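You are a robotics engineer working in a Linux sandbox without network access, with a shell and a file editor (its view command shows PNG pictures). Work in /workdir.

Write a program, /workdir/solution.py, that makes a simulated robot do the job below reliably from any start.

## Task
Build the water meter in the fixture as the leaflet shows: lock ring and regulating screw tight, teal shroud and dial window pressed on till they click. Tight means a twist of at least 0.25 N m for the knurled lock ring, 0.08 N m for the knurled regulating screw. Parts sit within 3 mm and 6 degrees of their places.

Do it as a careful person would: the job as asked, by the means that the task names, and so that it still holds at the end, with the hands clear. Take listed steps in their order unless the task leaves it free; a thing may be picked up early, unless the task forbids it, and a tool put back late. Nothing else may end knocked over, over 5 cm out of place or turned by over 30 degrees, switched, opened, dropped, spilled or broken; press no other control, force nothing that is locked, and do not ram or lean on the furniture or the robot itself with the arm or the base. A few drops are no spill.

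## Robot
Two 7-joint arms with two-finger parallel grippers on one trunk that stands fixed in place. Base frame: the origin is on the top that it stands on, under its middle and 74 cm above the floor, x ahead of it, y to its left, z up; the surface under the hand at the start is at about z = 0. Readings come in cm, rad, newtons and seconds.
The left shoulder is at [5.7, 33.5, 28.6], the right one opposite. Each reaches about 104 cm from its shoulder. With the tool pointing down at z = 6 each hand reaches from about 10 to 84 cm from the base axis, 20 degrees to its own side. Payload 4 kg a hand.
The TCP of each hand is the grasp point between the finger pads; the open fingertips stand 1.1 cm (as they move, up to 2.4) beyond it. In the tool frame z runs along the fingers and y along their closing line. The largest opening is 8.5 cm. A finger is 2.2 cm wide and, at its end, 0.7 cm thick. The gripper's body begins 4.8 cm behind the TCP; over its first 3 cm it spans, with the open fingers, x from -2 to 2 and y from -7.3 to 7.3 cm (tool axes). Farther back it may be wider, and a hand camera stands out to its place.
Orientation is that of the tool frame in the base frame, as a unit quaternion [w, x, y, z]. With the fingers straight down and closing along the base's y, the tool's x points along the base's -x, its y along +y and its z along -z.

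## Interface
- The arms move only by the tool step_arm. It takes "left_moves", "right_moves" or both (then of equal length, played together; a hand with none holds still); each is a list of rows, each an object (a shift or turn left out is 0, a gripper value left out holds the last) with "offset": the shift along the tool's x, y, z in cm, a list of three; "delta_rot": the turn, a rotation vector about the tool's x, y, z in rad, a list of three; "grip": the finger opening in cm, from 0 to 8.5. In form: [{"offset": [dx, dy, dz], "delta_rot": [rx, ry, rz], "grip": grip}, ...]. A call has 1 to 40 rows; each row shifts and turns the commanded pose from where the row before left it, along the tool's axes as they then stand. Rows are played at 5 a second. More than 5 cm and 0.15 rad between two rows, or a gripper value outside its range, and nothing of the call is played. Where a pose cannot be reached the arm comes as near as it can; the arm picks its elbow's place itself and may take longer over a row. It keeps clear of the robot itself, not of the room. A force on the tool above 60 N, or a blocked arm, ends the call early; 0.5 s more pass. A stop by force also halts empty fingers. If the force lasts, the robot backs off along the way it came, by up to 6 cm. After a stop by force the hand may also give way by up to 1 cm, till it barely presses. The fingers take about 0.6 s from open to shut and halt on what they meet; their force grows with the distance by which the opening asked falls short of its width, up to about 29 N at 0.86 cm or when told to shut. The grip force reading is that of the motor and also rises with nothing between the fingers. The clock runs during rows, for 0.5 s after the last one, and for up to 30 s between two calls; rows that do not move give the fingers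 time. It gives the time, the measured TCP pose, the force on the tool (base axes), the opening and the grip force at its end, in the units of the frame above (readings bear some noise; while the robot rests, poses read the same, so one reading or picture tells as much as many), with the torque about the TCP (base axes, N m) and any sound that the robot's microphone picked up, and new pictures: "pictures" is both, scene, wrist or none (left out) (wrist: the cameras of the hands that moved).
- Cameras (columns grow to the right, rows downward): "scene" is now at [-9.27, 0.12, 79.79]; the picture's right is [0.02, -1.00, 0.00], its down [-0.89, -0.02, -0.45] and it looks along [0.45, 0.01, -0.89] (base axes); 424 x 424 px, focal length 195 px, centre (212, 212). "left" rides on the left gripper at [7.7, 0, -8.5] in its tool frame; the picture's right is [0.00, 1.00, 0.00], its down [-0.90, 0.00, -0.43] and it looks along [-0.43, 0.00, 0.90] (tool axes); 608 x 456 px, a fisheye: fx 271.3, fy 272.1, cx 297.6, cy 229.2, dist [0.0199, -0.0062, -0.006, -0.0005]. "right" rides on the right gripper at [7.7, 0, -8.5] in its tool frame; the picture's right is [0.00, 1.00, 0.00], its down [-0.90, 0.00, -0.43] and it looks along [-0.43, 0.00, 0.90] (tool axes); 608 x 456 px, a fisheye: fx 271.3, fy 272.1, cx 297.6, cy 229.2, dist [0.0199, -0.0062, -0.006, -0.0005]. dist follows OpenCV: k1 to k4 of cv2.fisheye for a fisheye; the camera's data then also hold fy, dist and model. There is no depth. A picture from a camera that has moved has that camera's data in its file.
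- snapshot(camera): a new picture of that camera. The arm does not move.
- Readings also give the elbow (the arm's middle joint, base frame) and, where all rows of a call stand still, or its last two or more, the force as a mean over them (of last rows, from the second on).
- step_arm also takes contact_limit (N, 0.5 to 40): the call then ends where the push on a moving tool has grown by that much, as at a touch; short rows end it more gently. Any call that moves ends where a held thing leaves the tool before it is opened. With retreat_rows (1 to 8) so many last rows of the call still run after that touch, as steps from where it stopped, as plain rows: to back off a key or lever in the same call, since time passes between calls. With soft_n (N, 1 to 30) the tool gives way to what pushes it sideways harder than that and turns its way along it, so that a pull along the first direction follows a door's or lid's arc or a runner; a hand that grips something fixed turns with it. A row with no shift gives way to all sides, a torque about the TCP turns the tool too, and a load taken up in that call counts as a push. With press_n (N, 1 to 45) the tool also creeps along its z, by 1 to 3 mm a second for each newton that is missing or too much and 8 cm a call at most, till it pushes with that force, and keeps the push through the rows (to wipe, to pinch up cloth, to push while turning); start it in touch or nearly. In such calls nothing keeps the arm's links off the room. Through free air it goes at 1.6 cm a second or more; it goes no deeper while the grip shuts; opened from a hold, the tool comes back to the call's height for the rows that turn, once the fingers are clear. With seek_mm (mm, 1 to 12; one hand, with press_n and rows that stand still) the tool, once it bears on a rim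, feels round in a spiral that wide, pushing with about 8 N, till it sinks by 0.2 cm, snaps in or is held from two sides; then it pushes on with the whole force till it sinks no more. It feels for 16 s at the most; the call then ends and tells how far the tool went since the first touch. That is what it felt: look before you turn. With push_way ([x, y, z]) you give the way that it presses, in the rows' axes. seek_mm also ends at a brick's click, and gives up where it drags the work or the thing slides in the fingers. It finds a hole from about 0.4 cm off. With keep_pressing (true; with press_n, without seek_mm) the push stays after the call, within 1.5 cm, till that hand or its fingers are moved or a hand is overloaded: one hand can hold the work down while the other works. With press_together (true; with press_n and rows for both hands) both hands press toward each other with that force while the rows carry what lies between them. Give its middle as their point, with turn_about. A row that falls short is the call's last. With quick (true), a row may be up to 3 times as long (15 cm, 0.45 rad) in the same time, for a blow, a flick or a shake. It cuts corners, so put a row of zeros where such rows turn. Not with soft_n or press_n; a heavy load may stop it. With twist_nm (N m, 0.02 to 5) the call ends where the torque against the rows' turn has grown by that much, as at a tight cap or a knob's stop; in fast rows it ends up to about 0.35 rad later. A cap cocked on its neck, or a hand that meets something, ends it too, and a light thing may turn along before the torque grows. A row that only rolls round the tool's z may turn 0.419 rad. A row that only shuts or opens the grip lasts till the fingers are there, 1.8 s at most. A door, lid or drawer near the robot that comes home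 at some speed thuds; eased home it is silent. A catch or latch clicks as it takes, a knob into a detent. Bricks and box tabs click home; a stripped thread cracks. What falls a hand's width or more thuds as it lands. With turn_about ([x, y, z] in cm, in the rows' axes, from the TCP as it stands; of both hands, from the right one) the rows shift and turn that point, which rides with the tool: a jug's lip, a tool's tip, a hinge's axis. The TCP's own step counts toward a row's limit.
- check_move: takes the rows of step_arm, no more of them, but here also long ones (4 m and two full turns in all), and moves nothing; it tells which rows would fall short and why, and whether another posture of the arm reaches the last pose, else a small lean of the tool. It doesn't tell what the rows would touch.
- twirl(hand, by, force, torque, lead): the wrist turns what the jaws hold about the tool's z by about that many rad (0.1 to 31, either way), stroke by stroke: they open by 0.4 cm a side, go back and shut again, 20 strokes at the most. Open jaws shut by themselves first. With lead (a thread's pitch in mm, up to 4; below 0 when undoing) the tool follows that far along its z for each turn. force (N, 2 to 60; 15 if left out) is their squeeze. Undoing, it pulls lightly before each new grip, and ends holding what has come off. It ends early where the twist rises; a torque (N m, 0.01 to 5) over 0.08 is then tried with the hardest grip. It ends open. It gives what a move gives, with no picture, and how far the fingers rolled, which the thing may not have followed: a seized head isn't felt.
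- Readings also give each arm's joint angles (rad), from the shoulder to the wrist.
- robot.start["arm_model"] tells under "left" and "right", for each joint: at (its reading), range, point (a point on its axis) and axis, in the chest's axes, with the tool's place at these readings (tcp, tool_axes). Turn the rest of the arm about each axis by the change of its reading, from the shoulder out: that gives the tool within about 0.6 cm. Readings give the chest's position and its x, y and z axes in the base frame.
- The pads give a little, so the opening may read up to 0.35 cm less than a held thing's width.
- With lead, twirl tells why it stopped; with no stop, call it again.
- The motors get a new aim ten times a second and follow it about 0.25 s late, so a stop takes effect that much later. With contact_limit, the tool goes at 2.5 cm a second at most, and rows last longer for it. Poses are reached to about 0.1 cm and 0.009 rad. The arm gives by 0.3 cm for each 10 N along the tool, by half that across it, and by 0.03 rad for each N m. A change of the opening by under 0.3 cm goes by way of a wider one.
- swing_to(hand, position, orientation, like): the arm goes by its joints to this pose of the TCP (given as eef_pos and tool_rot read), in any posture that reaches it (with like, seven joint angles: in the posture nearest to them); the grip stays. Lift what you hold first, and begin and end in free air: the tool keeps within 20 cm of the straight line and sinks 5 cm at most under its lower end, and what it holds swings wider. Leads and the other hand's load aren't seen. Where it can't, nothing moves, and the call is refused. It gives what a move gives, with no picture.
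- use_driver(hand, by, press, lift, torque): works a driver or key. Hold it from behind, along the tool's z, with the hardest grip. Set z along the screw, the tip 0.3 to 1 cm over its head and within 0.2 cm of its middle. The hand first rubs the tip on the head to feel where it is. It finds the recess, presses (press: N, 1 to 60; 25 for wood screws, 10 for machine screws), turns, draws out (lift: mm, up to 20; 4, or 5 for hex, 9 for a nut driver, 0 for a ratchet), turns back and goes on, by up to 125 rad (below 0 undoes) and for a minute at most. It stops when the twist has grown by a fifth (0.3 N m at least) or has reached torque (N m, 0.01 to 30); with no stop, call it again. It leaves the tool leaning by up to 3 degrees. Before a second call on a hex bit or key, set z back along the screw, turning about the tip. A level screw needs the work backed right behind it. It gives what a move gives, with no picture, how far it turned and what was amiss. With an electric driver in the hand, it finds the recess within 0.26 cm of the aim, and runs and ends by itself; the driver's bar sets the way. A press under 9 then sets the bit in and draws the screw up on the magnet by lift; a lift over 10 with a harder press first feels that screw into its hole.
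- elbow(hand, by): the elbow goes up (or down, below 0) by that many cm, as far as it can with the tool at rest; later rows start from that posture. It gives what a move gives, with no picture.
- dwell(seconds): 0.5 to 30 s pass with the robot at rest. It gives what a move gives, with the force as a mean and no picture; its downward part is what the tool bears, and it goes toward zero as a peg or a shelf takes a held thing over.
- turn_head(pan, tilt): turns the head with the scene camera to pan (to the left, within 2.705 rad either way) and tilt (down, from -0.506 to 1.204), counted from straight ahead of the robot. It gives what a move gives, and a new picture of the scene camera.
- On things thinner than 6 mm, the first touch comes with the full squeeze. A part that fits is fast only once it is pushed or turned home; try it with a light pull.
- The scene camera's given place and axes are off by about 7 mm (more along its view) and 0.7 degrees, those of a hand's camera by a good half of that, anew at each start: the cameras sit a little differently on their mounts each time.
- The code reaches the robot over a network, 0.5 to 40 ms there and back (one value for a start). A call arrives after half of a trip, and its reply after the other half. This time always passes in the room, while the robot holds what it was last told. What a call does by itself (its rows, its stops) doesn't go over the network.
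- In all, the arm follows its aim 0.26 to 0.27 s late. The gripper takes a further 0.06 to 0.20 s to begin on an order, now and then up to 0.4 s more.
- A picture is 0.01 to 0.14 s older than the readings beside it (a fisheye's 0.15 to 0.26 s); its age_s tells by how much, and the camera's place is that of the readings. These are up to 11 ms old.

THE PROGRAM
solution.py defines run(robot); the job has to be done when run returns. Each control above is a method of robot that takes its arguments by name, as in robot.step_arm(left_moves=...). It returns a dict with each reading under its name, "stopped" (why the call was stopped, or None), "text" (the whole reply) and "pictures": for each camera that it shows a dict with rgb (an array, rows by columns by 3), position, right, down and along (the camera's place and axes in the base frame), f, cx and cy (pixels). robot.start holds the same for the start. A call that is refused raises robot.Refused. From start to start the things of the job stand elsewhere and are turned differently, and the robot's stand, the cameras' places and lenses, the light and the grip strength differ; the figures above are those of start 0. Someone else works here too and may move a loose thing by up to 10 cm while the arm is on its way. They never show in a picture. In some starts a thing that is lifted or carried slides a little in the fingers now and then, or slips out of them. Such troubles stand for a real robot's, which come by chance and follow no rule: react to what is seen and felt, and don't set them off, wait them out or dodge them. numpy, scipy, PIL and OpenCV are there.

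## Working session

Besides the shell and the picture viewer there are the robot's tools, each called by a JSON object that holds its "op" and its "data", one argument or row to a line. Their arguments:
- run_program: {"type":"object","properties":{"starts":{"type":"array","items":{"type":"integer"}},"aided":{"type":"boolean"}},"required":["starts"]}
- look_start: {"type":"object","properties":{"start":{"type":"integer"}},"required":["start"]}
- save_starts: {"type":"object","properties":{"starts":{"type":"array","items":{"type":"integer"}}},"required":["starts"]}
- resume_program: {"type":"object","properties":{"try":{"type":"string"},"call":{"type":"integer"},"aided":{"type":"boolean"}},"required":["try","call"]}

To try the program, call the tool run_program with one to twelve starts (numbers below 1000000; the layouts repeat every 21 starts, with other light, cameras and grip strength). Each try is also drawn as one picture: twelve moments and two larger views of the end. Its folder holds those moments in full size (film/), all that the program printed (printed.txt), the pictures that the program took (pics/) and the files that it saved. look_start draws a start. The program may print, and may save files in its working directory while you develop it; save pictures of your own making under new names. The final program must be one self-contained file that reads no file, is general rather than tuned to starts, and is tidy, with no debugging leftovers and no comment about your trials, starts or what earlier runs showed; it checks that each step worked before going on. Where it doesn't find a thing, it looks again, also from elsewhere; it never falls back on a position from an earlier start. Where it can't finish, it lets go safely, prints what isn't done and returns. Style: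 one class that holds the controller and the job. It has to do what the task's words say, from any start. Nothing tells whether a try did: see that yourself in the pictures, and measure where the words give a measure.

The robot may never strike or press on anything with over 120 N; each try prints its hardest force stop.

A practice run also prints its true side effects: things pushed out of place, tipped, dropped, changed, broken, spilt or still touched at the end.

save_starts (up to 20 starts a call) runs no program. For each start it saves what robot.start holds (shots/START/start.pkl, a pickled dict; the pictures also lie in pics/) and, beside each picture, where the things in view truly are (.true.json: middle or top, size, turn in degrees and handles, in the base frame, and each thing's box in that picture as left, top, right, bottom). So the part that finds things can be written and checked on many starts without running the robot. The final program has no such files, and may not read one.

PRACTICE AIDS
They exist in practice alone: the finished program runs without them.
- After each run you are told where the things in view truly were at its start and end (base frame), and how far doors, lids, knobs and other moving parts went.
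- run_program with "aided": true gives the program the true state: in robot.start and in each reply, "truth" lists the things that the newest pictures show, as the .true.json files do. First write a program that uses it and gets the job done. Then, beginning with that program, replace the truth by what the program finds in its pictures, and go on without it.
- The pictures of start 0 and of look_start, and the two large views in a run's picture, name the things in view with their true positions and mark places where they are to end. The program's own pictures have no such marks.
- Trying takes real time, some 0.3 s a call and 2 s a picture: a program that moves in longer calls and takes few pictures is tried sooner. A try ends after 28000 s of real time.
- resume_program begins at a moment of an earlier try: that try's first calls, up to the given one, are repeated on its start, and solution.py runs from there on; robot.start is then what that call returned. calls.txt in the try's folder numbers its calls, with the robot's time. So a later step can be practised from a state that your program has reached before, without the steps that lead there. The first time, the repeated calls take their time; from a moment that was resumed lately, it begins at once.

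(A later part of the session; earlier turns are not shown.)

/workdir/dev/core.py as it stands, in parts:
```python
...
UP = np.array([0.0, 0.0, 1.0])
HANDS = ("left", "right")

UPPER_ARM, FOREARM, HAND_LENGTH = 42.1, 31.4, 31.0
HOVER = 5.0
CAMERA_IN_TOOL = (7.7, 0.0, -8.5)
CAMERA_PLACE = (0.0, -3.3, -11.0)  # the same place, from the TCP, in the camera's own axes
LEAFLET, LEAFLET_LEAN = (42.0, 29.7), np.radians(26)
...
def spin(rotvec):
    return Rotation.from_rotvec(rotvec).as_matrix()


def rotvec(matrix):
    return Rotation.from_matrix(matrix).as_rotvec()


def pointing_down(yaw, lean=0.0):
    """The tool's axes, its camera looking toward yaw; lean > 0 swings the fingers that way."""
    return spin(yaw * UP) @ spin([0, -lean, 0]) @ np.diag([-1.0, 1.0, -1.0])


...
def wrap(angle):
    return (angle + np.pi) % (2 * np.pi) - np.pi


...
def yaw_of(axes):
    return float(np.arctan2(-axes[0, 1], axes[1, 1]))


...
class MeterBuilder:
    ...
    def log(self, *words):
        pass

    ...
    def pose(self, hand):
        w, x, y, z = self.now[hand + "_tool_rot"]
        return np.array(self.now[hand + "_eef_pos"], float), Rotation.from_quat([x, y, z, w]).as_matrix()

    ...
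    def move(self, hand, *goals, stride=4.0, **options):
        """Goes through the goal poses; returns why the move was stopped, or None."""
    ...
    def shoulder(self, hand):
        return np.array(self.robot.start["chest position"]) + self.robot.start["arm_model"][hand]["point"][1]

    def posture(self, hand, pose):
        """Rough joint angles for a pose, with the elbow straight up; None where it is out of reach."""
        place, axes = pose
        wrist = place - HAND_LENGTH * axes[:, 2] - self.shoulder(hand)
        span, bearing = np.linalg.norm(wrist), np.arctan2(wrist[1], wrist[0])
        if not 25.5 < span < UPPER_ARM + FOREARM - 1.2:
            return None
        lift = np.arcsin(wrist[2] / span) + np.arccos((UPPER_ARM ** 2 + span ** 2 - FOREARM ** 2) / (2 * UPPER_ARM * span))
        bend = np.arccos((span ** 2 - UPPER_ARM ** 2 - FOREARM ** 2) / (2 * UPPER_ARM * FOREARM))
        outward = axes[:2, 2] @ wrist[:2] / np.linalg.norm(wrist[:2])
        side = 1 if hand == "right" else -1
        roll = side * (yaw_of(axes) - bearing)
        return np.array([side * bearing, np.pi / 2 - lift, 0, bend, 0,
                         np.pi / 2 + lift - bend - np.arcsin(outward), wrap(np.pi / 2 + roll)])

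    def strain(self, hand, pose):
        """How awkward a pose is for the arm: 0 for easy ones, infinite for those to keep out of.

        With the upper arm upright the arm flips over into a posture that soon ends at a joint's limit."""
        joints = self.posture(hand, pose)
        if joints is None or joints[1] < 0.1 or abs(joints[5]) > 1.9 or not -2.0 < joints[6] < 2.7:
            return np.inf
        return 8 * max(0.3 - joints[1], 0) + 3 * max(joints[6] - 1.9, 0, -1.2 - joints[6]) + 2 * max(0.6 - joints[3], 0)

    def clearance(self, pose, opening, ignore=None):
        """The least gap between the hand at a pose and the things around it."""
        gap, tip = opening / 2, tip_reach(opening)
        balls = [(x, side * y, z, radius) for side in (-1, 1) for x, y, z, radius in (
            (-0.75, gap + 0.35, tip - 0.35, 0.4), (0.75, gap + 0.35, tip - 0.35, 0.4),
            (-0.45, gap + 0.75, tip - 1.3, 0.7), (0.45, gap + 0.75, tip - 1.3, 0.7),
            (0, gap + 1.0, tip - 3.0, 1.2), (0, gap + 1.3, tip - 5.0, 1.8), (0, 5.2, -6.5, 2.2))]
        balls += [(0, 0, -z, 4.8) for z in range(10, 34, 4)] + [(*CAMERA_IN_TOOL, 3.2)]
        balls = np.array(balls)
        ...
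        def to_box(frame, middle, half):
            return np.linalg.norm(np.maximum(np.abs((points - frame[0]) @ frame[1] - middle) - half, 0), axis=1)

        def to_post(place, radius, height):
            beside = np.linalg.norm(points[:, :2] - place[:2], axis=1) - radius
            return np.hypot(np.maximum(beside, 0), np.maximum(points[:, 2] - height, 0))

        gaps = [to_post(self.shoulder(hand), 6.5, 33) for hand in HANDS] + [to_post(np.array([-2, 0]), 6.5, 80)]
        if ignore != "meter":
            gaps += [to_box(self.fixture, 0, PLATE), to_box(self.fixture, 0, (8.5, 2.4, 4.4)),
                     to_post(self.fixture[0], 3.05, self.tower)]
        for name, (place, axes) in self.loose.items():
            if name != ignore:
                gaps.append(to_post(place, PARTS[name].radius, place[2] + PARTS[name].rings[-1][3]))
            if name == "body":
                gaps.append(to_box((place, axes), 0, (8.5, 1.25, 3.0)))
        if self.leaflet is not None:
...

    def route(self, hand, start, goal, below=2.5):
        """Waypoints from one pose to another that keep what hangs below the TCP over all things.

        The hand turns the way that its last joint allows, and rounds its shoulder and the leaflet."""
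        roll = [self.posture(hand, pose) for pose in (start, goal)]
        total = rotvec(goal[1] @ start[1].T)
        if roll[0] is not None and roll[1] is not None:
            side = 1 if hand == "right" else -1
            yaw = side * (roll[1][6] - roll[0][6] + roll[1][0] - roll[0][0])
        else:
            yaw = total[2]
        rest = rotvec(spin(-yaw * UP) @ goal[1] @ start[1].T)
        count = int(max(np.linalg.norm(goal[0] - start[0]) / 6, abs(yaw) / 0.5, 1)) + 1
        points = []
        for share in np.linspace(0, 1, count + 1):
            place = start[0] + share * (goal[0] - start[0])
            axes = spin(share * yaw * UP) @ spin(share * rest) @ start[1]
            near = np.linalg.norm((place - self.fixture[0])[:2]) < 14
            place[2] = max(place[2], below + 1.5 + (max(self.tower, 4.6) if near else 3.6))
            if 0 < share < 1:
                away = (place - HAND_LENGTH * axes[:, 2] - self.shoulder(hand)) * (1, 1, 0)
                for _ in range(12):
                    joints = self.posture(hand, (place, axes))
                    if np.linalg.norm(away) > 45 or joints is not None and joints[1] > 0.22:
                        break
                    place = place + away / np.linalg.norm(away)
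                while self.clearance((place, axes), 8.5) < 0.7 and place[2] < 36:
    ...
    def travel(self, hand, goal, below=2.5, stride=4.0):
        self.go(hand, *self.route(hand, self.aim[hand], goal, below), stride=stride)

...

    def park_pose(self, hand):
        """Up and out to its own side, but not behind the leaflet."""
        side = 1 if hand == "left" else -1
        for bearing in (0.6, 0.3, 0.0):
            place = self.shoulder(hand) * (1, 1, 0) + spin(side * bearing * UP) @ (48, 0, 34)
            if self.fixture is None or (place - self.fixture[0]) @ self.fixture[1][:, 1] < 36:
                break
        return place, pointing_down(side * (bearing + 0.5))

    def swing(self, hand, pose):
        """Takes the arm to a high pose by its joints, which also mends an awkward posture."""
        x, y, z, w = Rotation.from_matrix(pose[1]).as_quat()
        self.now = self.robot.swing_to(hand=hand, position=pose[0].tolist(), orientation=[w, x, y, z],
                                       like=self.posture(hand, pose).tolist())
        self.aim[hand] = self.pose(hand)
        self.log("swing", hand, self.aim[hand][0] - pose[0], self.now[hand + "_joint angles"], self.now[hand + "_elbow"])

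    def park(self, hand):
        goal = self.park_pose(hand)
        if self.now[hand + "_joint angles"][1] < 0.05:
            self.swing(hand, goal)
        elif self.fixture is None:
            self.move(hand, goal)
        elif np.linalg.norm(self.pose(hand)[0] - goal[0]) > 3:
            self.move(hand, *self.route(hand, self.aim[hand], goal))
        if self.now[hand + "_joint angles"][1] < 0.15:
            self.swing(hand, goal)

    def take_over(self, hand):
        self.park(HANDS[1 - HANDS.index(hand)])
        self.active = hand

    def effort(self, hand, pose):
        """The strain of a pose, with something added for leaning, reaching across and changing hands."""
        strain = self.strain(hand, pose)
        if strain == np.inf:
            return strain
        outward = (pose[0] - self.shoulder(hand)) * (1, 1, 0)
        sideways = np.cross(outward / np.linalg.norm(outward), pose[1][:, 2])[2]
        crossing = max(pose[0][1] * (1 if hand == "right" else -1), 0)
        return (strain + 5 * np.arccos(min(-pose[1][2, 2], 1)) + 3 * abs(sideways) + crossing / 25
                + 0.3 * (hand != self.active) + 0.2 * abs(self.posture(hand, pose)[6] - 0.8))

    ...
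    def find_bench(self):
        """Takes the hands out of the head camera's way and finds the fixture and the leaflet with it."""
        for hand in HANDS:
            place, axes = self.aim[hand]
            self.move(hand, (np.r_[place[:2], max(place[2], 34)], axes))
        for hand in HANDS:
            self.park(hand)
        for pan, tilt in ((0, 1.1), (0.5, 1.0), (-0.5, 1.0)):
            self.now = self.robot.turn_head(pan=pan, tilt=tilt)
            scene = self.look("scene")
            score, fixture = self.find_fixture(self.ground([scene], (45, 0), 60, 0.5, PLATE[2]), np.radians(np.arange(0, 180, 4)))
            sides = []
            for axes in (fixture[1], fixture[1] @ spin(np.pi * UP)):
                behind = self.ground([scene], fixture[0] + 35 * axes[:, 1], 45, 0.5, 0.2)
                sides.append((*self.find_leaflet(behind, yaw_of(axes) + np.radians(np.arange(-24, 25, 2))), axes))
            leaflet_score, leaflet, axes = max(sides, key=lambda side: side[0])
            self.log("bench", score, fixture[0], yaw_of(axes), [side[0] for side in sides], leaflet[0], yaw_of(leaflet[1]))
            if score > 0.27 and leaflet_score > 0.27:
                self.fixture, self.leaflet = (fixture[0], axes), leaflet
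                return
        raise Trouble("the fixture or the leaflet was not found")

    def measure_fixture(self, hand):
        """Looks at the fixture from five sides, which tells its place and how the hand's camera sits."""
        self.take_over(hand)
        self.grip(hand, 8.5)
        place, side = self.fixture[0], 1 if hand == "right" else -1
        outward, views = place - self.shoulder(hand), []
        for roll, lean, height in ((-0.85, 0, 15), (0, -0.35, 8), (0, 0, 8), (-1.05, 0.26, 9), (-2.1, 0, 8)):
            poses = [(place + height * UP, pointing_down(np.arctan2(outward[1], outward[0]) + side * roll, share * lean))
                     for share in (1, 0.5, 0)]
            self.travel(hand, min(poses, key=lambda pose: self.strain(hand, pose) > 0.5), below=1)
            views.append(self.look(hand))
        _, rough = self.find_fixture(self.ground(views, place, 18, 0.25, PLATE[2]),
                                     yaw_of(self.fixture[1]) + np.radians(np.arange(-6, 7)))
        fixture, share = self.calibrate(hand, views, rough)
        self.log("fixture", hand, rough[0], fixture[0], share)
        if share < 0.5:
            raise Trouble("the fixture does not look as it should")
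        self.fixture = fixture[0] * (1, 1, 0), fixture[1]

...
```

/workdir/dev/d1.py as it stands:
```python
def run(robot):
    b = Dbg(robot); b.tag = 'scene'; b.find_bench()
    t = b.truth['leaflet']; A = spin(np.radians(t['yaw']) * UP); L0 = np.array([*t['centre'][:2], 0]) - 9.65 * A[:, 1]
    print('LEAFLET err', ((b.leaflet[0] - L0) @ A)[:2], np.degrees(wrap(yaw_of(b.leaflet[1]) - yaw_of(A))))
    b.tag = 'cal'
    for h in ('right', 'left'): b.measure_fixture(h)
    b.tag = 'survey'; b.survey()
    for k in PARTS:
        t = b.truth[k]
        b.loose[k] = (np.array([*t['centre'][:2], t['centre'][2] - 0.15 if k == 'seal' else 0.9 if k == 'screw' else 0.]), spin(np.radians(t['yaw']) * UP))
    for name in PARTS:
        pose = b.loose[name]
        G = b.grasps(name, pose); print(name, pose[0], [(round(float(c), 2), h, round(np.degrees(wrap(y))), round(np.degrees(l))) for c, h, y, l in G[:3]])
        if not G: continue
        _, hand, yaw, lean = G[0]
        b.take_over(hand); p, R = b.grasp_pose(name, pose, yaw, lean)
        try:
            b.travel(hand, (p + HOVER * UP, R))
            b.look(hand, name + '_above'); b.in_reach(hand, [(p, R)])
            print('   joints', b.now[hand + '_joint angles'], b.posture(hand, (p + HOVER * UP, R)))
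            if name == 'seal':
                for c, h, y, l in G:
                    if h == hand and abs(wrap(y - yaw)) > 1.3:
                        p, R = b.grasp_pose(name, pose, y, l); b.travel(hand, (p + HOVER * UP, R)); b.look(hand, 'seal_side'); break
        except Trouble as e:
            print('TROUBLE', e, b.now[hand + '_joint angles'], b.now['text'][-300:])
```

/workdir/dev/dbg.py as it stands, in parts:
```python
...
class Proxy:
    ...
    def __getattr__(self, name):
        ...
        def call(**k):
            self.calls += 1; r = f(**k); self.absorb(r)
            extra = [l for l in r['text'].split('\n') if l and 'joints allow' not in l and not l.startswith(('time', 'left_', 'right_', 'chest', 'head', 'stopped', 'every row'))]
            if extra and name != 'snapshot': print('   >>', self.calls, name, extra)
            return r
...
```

```bash
cd /workdir; python3 - <<'EOF'
s = open('dev/core.py').read()
a, b = s.index("    def posture(self, hand, pose):"), s.index("    def clearance(self")
s = s[:a] + '''    def posture(self, hand, pose):
        """Rough joint angles for a pose, with the elbow straight up; None where it is out of reach."""
        place, axes = pose
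        wrist = place - HAND_LENGTH * axes[:, 2] - self.shoulder(hand)
        span, bearing = np.linalg.norm(wrist), np.arctan2(wrist[1], wrist[0])
        if not 25.5 < span < UPPER_ARM + FOREARM - 1.2:
            return None
        lift = np.arcsin(wrist[2] / span) + np.arccos((UPPER_ARM ** 2 + span ** 2 - FOREARM ** 2) / (2 * UPPER_ARM * span))
        bend = np.arccos((span ** 2 - UPPER_ARM ** 2 - FOREARM ** 2) / (2 * UPPER_ARM * FOREARM))
        outward = axes[:2, 2] @ wrist[:2] / np.linalg.norm(wrist[:2])
        return np.array([INWARD[hand] * bearing, np.pi / 2 - lift, 0, bend, 0,
                         np.pi / 2 + lift - bend - np.arcsin(outward),
                         wrap(np.pi + INWARD[hand] * (yaw_of(axes) - bearing))])

    def strain(self, hand, pose):
        """How awkward a pose is for the arm: 0 for easy ones, infinite for those to keep out of.

        With the upper arm upright the arm flips over into a posture that soon ends at a joint's limit.
        Rolling the wrist swings the elbow out, and it has to stay off the wall behind the bench."""
        joints = self.posture(hand, pose)
        if joints is None or joints[1] < 0.1 or abs(joints[5]) > 1.9 or abs(joints[6]) > 2.9:
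            return np.inf
        swung = INWARD[hand] * (joints[0] - 0.1 - 0.2 * joints[6])
        elbow = self.shoulder(hand) + spin(swung * UP)[:, 0] * UPPER_ARM * np.sin(joints[1])
        if self.fixture is not None and (elbow - self.fixture[0]) @ self.fixture[1][:, 1] > ELBOW_ROOM:
            return np.inf
        return 8 * max(0.3 - joints[1], 0) + 2 * max(abs(joints[6]) - 2.0, 0) + 2 * max(0.6 - joints[3], 0)

''' + s[b:]
s = s.replace('''HANDS = ("left", "right")
''', '''HANDS = ("left", "right")
INWARD = {"left": -1, "right": 1}  # which way round each arm swings toward the other
''')
s = s.replace("HOVER = 5.0\n", "HOVER = 5.0\nELBOW_ROOM = 38.5  # how far behind the fixture an elbow may go\n")
a, b = s.index("        roll = [self.posture(hand, pose) for pose in (start, goal)]"), s.index("        rest = rotvec(spin(-yaw")
s = s[:a] + '''        start, joints = self.aim[hand], self.now[hand + "_joint angles"]
        yaw, bearings = wrap(yaw_of(goal[1]) - yaw_of(start[1])), [self.bearing(hand, pose) for pose in (start, goal)]
        roll = wrap(np.pi + INWARD[hand] * (yaw_of(goal[1]) - bearings[1]))
        needed = INWARD[hand] * (roll - joints[6]) + bearings[1] - bearings[0]
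        yaw += 2 * np.pi * np.round((needed - yaw) / (2 * np.pi))
''' + s[b:]
s = s.replace("def route(self, hand, start, goal, below=2.5):", "def route(self, hand, goal, below=2.5):")
s = s.replace("Waypoints from one pose to another that keep", "Waypoints to a pose that keep")
s = s.replace("self.route(hand, self.aim[hand], goal", "self.route(hand, goal")
s = s.replace('''            near = np.linalg.norm((place - self.fixture[0])[:2]) < 14
''', '''            near = self.fixture is not None and np.linalg.norm((place - self.fixture[0])[:2]) < 14
''')
s = s.replace('''        if ignore != "meter":''', '''        if self.fixture is not None and ignore != "meter":''')
s = s.replace('''    def posture(self, hand, pose):''', '''    def bearing(self, hand, pose):
        """The direction from the shoulder to the wrist."""
        wrist = pose[0] - HAND_LENGTH * pose[1][:, 2] - self.shoulder(hand)
        return np.arctan2(wrist[1], wrist[0])

    def posture(self, hand, pose):''')
a, b = s.index("    def park_pose(self, hand):"), s.index("    def swing(self")
s = s[:a] + '''    def park_pose(self, hand):
        """High up; out to its own side where there is known to be room for that."""
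        inboard, outboard = [(self.shoulder(hand) * (1, 1, 0) + spin(INWARD[hand] * bearing * UP) @ (49, 0, 36),
                              pointing_down(INWARD[hand] * (bearing + 0.2 - np.pi))) for bearing in (0.27, -0.5)]
        return outboard if self.fixture is not None and self.strain(hand, outboard) < np.inf else inboard

''' + s[b:]
a, b = s.index("    def park(self, hand):"), s.index("    def take_over(self")
s = s[:a] + '''    def park(self, hand):
        goal = self.park_pose(hand)
        if self.now[hand + "_joint angles"][1] > 0.05 and np.linalg.norm(self.pose(hand)[0] - goal[0]) > 2:
            self.move(hand, *self.route(hand, goal))
        if self.now[hand + "_joint angles"][1] < 0.15:
            self.swing(hand, goal)
        self.raise_elbow(hand)

    def raise_elbow(self, hand):
        """Over many moves the elbow drifts to one side; this brings it back on top."""
        joints = self.now[hand + "_joint angles"]
        if abs(joints[2] + 0.25 * joints[6]) > 0.4:
            self.now = self.robot.elbow(hand=hand, by=10)
            self.aim[hand] = self.pose(hand)
            self.log("elbow", hand, joints, self.now[hand + "_joint angles"])

''' + s[b:]
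s = s.replace('''        crossing = max(pose[0][1] * (1 if hand == "right" else -1), 0)
        return (strain''', '''        crossing = max(pose[0][1] * INWARD[hand], 0)
        return (strain''')
s = s.replace("0.2 * abs(self.posture(hand, pose)[6] - 0.8))", "0.2 * abs(self.posture(hand, pose)[6] - 0.5))")
s = s.replace("np.r_[place[:2], max(place[2], 34)]", "np.r_[place[:2], max(place[2], 36)]")
a, b = s.index("        place, side = self.fixture[0], 1 if hand"), s.index("            self.travel(hand, min(poses")
s = s[:a] + '''        place, views = self.fixture[0], []
        inward = self.bearing(hand, (place, pointing_down(0))) + np.pi
        for roll, lean, height in ((-0.4, 0, 15), (0, 0.35, 8), (0, 0, 8), (1.05, 0.26, 9), (2.1, 0, 8)):
            poses = [(place + height * UP, pointing_down(inward + INWARD[hand] * roll, share * lean))
                     for share in (1, 0.5, 0)]
''' + s[b:]
open('dev/core.py','w').write(s)
s = open('dev/dbg.py').read()
s = s.replace("'stopped', 'every row'))]", "'stopped', 'every row', 'stops so far', 'hardest'))]")
open('dev/dbg.py','w').write(s)
s = open('dev/d1.py').read()
s = s.replace("print('   joints', b.now[hand + '_joint angles'],", "b.raise_elbow(hand); print('   joints', b.now[hand + '_elbow'], b.now[hand + '_joint angles'],")
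open('dev/d1.py','w').write(s)
EOF
sed -n '/def route/,/def go/p' dev/core.py; cat dev/core.py dev/dbg.py dev/d1.py > solution.py; python3 -c "import ast;ast.parse(open('solution.py').read())"
```

```text
    def route(self, hand, goal, below=2.5):
        """Waypoints to a pose that keep what hangs below the TCP over all things.

        The hand turns the way that its last joint allows, and rounds its shoulder and the leaflet."""
        start, joints = self.aim[hand], self.now[hand + "_joint angles"]
        yaw, bearings = wrap(yaw_of(goal[1]) - yaw_of(start[1])), [self.bearing(hand, pose) for pose in (start, goal)]
        roll = wrap(np.pi + INWARD[hand] * (yaw_of(goal[1]) - bearings[1]))
        needed = INWARD[hand] * (roll - joints[6]) + bearings[1] - bearings[0]
        yaw += 2 * np.pi * np.round((needed - yaw) / (2 * np.pi))
        rest = rotvec(spin(-yaw * UP) @ goal[1] @ start[1].T)
        count = int(max(np.linalg.norm(goal[0] - start[0]) / 6, abs(yaw) / 0.5, 1)) + 1
        points = []
        for share in np.linspace(0, 1, count + 1):
            place = start[0] + share * (goal[0] - start[0])
            axes = spin(share * yaw * UP) @ spin(share * rest) @ start[1]
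            near = self.fixture is not None and np.linalg.norm((place - self.fixture[0])[:2]) < 14
            place[2] = max(place[2], below + 1.5 + (max(self.tower, 4.6) if near else 3.6))
            if 0 < share < 1:
                away = (place - HAND_LENGTH * axes[:, 2] - self.shoulder(hand)) * (1, 1, 0)
                for _ in range(12):
                    joints = self.posture(hand, (place, axes))
                    if np.linalg.norm(away) > 45 or joints is not None and joints[1] > 0.22:
                        break
                    place = place + away / np.linalg.norm(away)
                while self.clearance((place, axes), 8.5) < 0.7 and place[2] < 36:
                    place = place + UP
            points.append((place, axes))
        return points + [goal]

    def go(self, hand, *goals, stride=4.0):
```

```bash
cd /workdir; sed -i 's/((-0.4, 0, 15), (0, 0.35, 8)/((-0.4, 0, 15), (0, -0.35, 8)/' dev/core.py; cat dev/core.py dev/dbg.py dev/d1.py > solution.py
```

```text
(no output)
```

{"op": "run_program", "data": {
  "starts": [40,34,26],
  "aided": true
}}

```text
start 40: the program ran to its end; ended at 174 s after 124 calls; force stops 0; side effects: none; picture: runs/024_start40/film.png
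truly, at the start (base frame, cm): brass meter body middle [24.7, -18.8, 1.8], turned -5.0 degrees; blue strainer ring middle [34.8, 6.2, 0.9], turned -3.0 degrees; black measuring chamber middle [27.3, -4.9, 0.9], turned -3.0 degrees; white impeller middle [16.6, -5.0, 1.4], turned -8.0 degrees; orange chamber cover middle [43.6, 4.3, 0.7], turned 29.0 degrees; red seal ring middle [25.1, 5.2, 0.6], turned 31.0 degrees; brass sealing plate middle [65.6, -16.6, 0.7], turned 6.0 degrees; steel shield ring middle [73.5, -14.9, 0.5], turned 5.0 degrees; dial register middle [54.8, 2.6, 1.6], turned 3.0 degrees; knurled lock ring middle [87.3, -11.9, 1.1], turned 26.0 degrees; teal shroud middle [71.1, -5.0, 1.4], turned 8.0 degrees; white dial window middle [64.6, 5.6, 0.7], turned -5.0 degrees; knurled regulating screw middle [79.0, 7.0, 1.8], turned 0.0 degrees; leaflet middle [58.0, 22.6, 13.3], turned 0.0 degrees
truly, at the end (base frame, cm): brass meter body middle [24.7, -18.8, 1.8], turned -5.0 degrees; blue strainer ring middle [34.8, 6.2, 0.9], turned -3.0 degrees; black measuring chamber middle [27.3, -4.9, 0.9], turned -3.0 degrees; orange chamber cover middle [43.6, 4.3, 0.7], turned 29.0 degrees; red seal ring middle [25.1, 5.2, 0.6], turned 31.0 degrees; brass sealing plate middle [65.6, -16.6, 0.7], turned 6.0 degrees; steel shield ring middle [73.5, -14.9, 0.5], turned 5.0 degrees; dial register middle [54.8, 2.6, 1.6], turned 3.0 degrees; knurled lock ring middle [87.3, -11.9, 1.1], turned 26.0 degrees; teal shroud middle [71.1, -5.0, 1.4], turned 8.0 degrees; white dial window middle [64.6, 5.6, 0.7], turned -5.0 degrees; knurled regulating screw middle [79.0, 7.0, 1.8], turned 0.0 degrees; leaflet middle [58.0, 22.6, 13.3], turned 0.0 degrees
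7, -0.25, 0.592, 0.237, 1.375, 0.538] [0.27 1.2  0.   0.53 0.   1.41 0.61]
lock [ 87.3 -11.9   0. ] [(4.49, 'right', -169, -26), (4.65, 'right', -154, -26), (5.08, 'right', 176, -26)]
   >> 101 elbow ['left hand out of reach, approached as far as the arm can: row 1']
[148 #101] elbow left [0.443, 0.438, 0.325, 1.141, -0.138, 1.585, 0.321] [0.443, 0.438, 0.325, 1.141, -0.138, 1.585, 0.321]
[150 #102] move right [ 86.48 -12.06   7.97] miss [-0.13 -0.18  0.11] [ 0.16 -0.63 -0.05] F [0.3, 0.1, -0.5] None
   joints [44.17, -24.09, 44.31] [0.236, 1.192, -0.103, 0.654, 0.164, 0.843, -0.141] [ 0.27  1.22  0.    0.59  0.    0.88 -0.08]
register [54.8  2.6  0. ] [(0.11, 'right', -117, 0), (0.15, 'right', -102, 0), (0.16, 'right', -132, 0)]
   >> 106 elbow ['left hand out of reach, approached as far as the arm can: row 1']
[152 #106] elbow left [0.443, 0.438, 0.325, 1.141, -0.138, 1.587, 0.321] [0.443, 0.438, 0.325, 1.141, -0.138, 1.587, 0.321]
[156 #107] move right [54.8   2.6   8.88] miss [-0.22 -0.01 -0.01] [-0.24 -0.38  0.05] F [-0.7, -0.1, -0.1] None
   joints [35.65, -18.18, 54.56] [0.485, 0.916, -0.311, 1.18, 0.281, 1.084, 0.288] [0.63 0.91 0.   1.15 0.   1.09 0.47]
shroud [71.1 -5.   0. ] [(0.41, 'right', -127, 0), (0.46, 'right', -142, 0), (0.46, 'right', -112, 0)]
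   >> 111 elbow ['left hand out of reach, approached as far as the arm can: row 1']
[158 #111] elbow left [0.443, 0.438, 0.325, 1.141, -0.138, 1.587, 0.321] [0.443, 0.438, 0.325, 1.141, -0.138, 1.587, 0.321]
[160 #112] move right [71.1 -5.   8.1] miss [-0.13 -0.01 -0.21] [ 0.    0.45 -0.04] F [0.2, -0.4, -0.6] None
   joints [43.34, -19.83, 42.34] [0.354, 1.243, -0.257, 0.457, 0.243, 1.459, 0.457] [0.41 1.26 0.   0.4  0.   1.49 0.51]
window [64.6  5.6  0. ] [(0.31, 'left', 130, 0), (0.34, 'left', 115, 0), (0.37, 'left', 145, 0)]
[167 #116] move right [ 48.71 -56.96  36.  ] miss [-0.17  0.26  0.13] [ 0.43  0.14 -0.33] F [-0.3, 0.2, 0.5] None
[170 #117] move left [64.6   5.6   7.39] miss [0.13 0.13 0.04] [ 0.18 -0.08 -0.1 ] F [-0.5, -0.1, -0.3] None
   joints [37.54, 15.92, 50.44] [0.506, 1.018, 0.185, 0.96, -0.169, 1.178, 0.529] [0.45 1.02 0.   0.95 0.   1.17 0.43]
screw [79.   7.   0.9] [(3.5, 'left', 165, -15), (3.51, 'left', 150, -15), (3.71, 'left', 135, -15)]
[173 #121] move left [78.4   7.16  9.19] miss [ 0.04 -0.17 -0.1 ] [-0.02 -0.31 -0.11] F [-0.1, 0.3, -0.7] None
   joints [40.91, 17.45, 45.93] [0.438, 1.143, 0.302, 0.668, -0.283, 1.091, 0.014] [ 0.36  1.14  0.    0.65  0.    1.09 -0.1 ]

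start 34: the program ran to its end; ended at 162 s after 118 calls; force stops 0; side effects: none; picture: runs/024_start34/film.png
truly, at the start (base frame, cm): brass meter body middle [27.1, -21.0, 1.8], turned -38.0 degrees; blue strainer ring middle [35.7, -8.8, 0.9], turned -21.0 degrees; black measuring chamber middle [25.0, 0.9, 0.9], turned -2.0 degrees; white impeller middle [23.4, -8.7, 1.4], turned 21.0 degrees; orange chamber cover middle [41.6, 3.6, 0.7], turned -16.0 degrees; red seal ring middle [17.3, 4.4, 0.6], turned 6.0 degrees; brass sealing plate middle [58.1, -17.4, 0.7], turned 4.0 degrees; steel shield ring middle [75.8, -9.1, 0.5], turned 1.0 degrees; dial register middle [66.4, -1.9, 1.6], turned 9.0 degrees; knurled lock ring middle [76.4, -21.2, 1.1], turned -15.0 degrees; teal shroud middle [66.3, -10.6, 1.4], turned 10.0 degrees; white dial window middle [58.6, 4.5, 0.7], turned -10.0 degrees; knurled regulating screw middle [79.0, 7.0, 1.8], turned 0.0 degrees; leaflet middle [53.5, 21.6, 13.3], turned 0.0 degrees
truly, at the end (base frame, cm): brass meter body middle [27.1, -21.0, 1.8], turned -38.0 degrees; blue strainer ring middle [35.7, -8.8, 0.9], turned -21.0 degrees; black measuring chamber middle [25.0, 0.9, 0.9], turned -2.0 degrees; white impeller middle [23.4, -8.7, 1.4], turned 21.0 degrees; orange chamber cover middle [41.6, 3.6, 0.7], turned -16.0 degrees; red seal ring middle [17.3, 4.4, 0.6], turned 6.0 degrees; brass sealing plate middle [58.1, -17.4, 0.7], turned 4.0 degrees; steel shield ring middle [75.8, -9.1, 0.5], turned 1.0 degrees; dial register middle [66.4, -1.9, 1.6], turned 9.0 degrees; knurled lock ring middle [76.4, -21.2, 1.1], turned -15.0 degrees; teal shroud middle [66.3, -10.6, 1.4],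 turned 10.0 degrees; white dial window middle [58.6, 4.5, 0.7], turned -10.0 degrees; knurled regulating screw middle [79.0, 7.0, 1.8], turned 0.0 degrees; leaflet middle [53.5, 21.6, 13.3], turned 0.0 degrees
 -0.39] F [0.3, -0.5, 0.0] None
   joints [34.2, -24.05, 58.74] [0.325, 0.784, 0.065, 1.457, -0.056, 0.902, 0.609] [0.3  0.79 0.   1.44 0.   0.91 0.56]
shield [75.8 -9.1  0. ] [(2.84, 'right', -164, -8), (2.87, 'right', -149, -8), (3.0, 'right', -134, -8)]
[136 #93] move right [75.5  -9.19  7.86] miss [-0.05  0.03  0.05] [0.05 0.03 0.03] F [-0.1, 0.4, 0.4] None
   joints [41.88, -18.97, 45.34] [0.386, 1.154, 0.201, 0.648, -0.19, 1.211, 0.017] [ 0.34  1.18  0.    0.59  0.    1.23 -0.06]
lock [ 76.4 -21.2   0. ] [(2.82, 'right', -165, -8), (2.87, 'right', -150, -8), (2.91, 'right', -180, -8)]
[139 #97] move right [ 76.14 -21.27   7.97] miss [-0.08 -0.08  0.01] [-0.02 -0.17  0.35] F [-0.2, 0.4, 0.1] None
   joints [42.1, -24.67, 48.52] [0.229, 1.072, 0.206, 0.833, -0.216, 1.112, 0.206] [0.16 1.09 0.   0.79 0.   1.13 0.1 ]
register [66.4 -1.9  0. ] [(0.01, 'right', -126, 0), (0.05, 'right', -111, 0), (0.06, 'right', -141, 0)]
[143 #101] move right [66.4  -1.9   8.88] miss [ 0.07  0.09 -0.08] [-0.27  0.09  0.18] F [0.2, 0.8, 0.1] None
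   joints [39.29, -15.54, 47.47] [0.499, 1.105, 0.082, 0.712, -0.075, 1.33, 0.499] [0.48 1.12 0.   0.68 0.   1.34 0.46]
shroud [ 66.3 -10.6   0. ] [(0.02, 'right', -125, 0), (0.03, 'right', -140, 0), (0.07, 'right', -110, 0)]
[146 #105] move right [ 66.3 -10.6   8.1] miss [ 0.01  0.   -0.07] [-0.18 -0.09  0.05] F [0.2, 0.0, -0.1] None
   joints [38.85, -20.48, 51.09] [0.38, 0.998, 0.063, 0.977, -0.056, 1.166, 0.637] [0.36 1.01 0.   0.94 0.   1.19 0.6 ]
window [58.6  4.5  0. ] [(0.18, 'right', -115, 0), (0.23, 'right', -130, 0), (0.28, 'right', -145, 0)]
[149 #109] move right [58.6   4.5   7.39] miss [ 0.    0.07 -0.  ] [ 0.    0.   -0.12] F [-0.2, 0.0, -0.3] None
   joints [35.12, -11.94, 50.86] [0.639, 1.014, 0.054, 0.963, -0.051, 1.164, 0.543] [0.62 1.03 0.   0.93 0.   1.18 0.51]
screw [79.   7.   0.9] [(3.8, 'left', 165, -15), (3.81, 'left', 150, -15), (4.01, 'left', 135, -15)]
[156 #113] move right [ 48.62 -56.86  36.  ] miss [ 0.02 -0.09 -0.12] [ 0.37 -0.26  0.29] F [0.1, -0.9, 0.5] None
   >> 114 elbow ['right hand out of reach, approached as far as the arm can: row 1']
[157 #114] elbow right [-0.23, 0.443, 0.494, 1.159, -0.208, 1.587, 0.382] [-0.229, 0.442, 0.494, 1.161, -0.208, 1.585, 0.382]
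[161 #115] move left [78.4   7.16  9.19] miss [ 0.   -0.12 -0.07] [ 0.03 -0.35 -0.53] F [0.1, 0.2, 0.0] None
   joints [41.77, 20.08, 46.17] [0.363, 1.138, 0.04, 0.661, -0.014, 1.077, -0.08] [ 0.36  1.14  0.    0.65  0.    1.09 -0.1 ]

start 26: the program ran to its end; ended at 225 s after 128 calls; force stops 0; side effects: none; picture: runs/024_start26/film.png
truly, at the start (base frame, cm): brass meter body middle [10.3, 10.4, 1.8], turned -84.0 degrees; blue strainer ring middle [33.6, 7.3, 0.9], turned -65.0 degrees; black measuring chamber middle [18.6, 10.0, 0.9], turned -117.0 degrees; white impeller middle [23.0, 30.5, 1.4], turned -52.0 degrees; orange chamber cover middle [27.7, 17.8, 0.7], turned -85.0 degrees; red seal ring middle [37.8, 28.8, 0.6], turned -103.0 degrees; brass sealing plate middle [7.4, -8.2, 0.7], turned -78.0 degrees; steel shield ring middle [13.2, -24.6, 0.5], turned -59.0 degrees; dial register middle [22.6, -19.4, 1.6], turned -100.0 degrees; knurled lock ring middle [26.7, -40.3, 1.1], turned -100.0 degrees; teal shroud middle [32.5, -25.2, 1.4], turned -91.0 degrees; white dial window middle [32.9, -14.5, 0.7], turned -118.0 degrees; knurled regulating screw middle [37.0, -34.0, 1.8], turned -90.0 degrees; leaflet middle [55.9, 0.0, 13.3], turned -87.0 degrees
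truly, at the end (base frame, cm): brass meter body middle [10.3, 10.4, 1.8], turned -84.0 degrees; blue strainer ring middle [33.6, 7.3, 0.9], turned -65.0 degrees; black measuring chamber middle [18.6, 10.0, 0.9], turned -117.0 degrees; orange chamber cover middle [23.9, 9.4, 0.7], turned -82.0 degrees; brass sealing plate middle [7.4, -8.2, 0.7], turned -78.0 degrees; steel shield ring middle [13.2, -24.6, 0.5], turned -59.0 degrees; dial register middle [22.6, -19.4, 1.6], turned -100.0 degrees; knurled lock ring middle [26.7, -40.3, 1.1], turned -100.0 degrees; teal shroud middle [32.5, -25.2, 1.4], turned -91.0 degrees; white dial window middle [32.9, -14.5, 0.7], turned -118.0 degrees; knurled regulating screw middle [37.0, -34.0, 1.8], turned -90.0 degrees; leaflet middle [55.9, 0.0, 13.3], turned -87.0 degrees
438] [-0.236, 0.456, 0.476, 1.129, -0.199, 1.6, 0.363]
[189 #104] move right [ 26.96 -40.35   7.97] miss [ 0.02 -0.02 -0.09] [-0.04 -0.1  -0.21] F [0.5, -0.4, 0.1] None
   joints [20.97, -36.66, 67.86] [-0.208, 0.368, 0.138, 2.407, -0.054, 0.51, 0.211] [-0.29  0.36  0.    2.41  0.    0.51  0.12]
register [ 22.6 -19.4   0. ] [(1.08, 'left', 80, 0), (1.12, 'left', 65, 0), (1.13, 'left', 95, 0)]
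[194 #108] move right [ 49.09 -57.02  36.  ] miss [-0.06 -0.09 -0.12] [-0.17  0.23 -0.33] F [0.7, -0.9, 0.2] None
[201 #109] move left [ 22.6  -19.4    8.88] miss [-0.13  0.07  0.18] [ 0.1  -0.43 -0.24] F [-0.6, -0.2, -0.1] None
   joints [19.71, 6.59, 58.14] [1.112, 0.799, -0.274, 1.421, 0.244, 0.953, 0.297] [1.27 0.79 0.   1.4  0.   0.95 0.48]
shroud [ 32.5 -25.2   0. ] [(0.31, 'right', -136, 0), (0.34, 'right', -121, 0), (0.36, 'right', -151, 0)]
[210 #113] move left [49.17 57.   36.  ] miss [-0.01  0.12 -0.17] [-0.65  0.31 -0.09] F [-0.1, 0.0, 0.1] None
   >> 114 elbow ['left hand out of reach, approached as far as the arm can: row 1']
[210 #114] elbow left [-0.257, 0.459, 0.456, 1.129, -0.199, 1.599, 0.367] [-0.255, 0.459, 0.456, 1.131, -0.199, 1.599, 0.367]
[215 #115] move right [ 32.5 -25.2   8.1] miss [ 0.11 -0.07  0.05] [ 0.07 -0.19  0.09] F [-0.6, 0.6, 0.8] None
   joints [21.12, -31.02, 67.69] [0.175, 0.372, -0.127, 2.36, 0.113, 0.412, 0.37] [0.31 0.37 0.   2.36 0.   0.41 0.46]
window [ 32.9 -14.5   0. ] [(0.01, 'right', -118, 0), (0.05, 'right', -103, 0), (0.06, 'right', -133, 0)]
   >> 119 elbow ['left hand out of reach, approached as far as the arm can: row 1']
[217 #119] elbow left [-0.255, 0.459, 0.456, 1.131, -0.199, 1.599, 0.367] [-0.255, 0.459, 0.456, 1.131, -0.199, 1.599, 0.367]
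[219 #120] move right [ 32.9  -14.5    7.39] miss [0.08 0.11 0.01] [ 0.    0.   -0.26] F [-0.2, -0.7, 0.0] None
   joints [23.06, -25.36, 66.09] [0.454, 0.466, -0.19, 2.21, 0.187, 0.478, 0.29] [0.62 0.46 0.   2.21 0.   0.47 0.46]
screw [ 37.  -34.    0.9] [(0.01, 'right', -150, 0), (0.04, 'right', -165, 0), (0.06, 'right', -135, 0)]
   >> 124 elbow ['left hand out of reach, approached as far as the arm can: row 1']
[221 #124] elbow left [-0.255, 0.459, 0.456, 1.131, -0.199, 1.599, 0.367] [-0.255, 0.459, 0.456, 1.131, -0.199, 1.599, 0.367]
[223 #125] move right [ 37.   -34.     9.12] miss [0.14 0.16 0.09] [-0.09 -0.44 -0.16] F [0.7, -0.1, -0.3] None
   joints [21.71, -35.07, 67.39] [-0.094, 0.386, -0.08, 2.25, 0.065, 0.504, 0.487] [-0.02  0.38  0.    2.25  0.    0.5   0.54]
```

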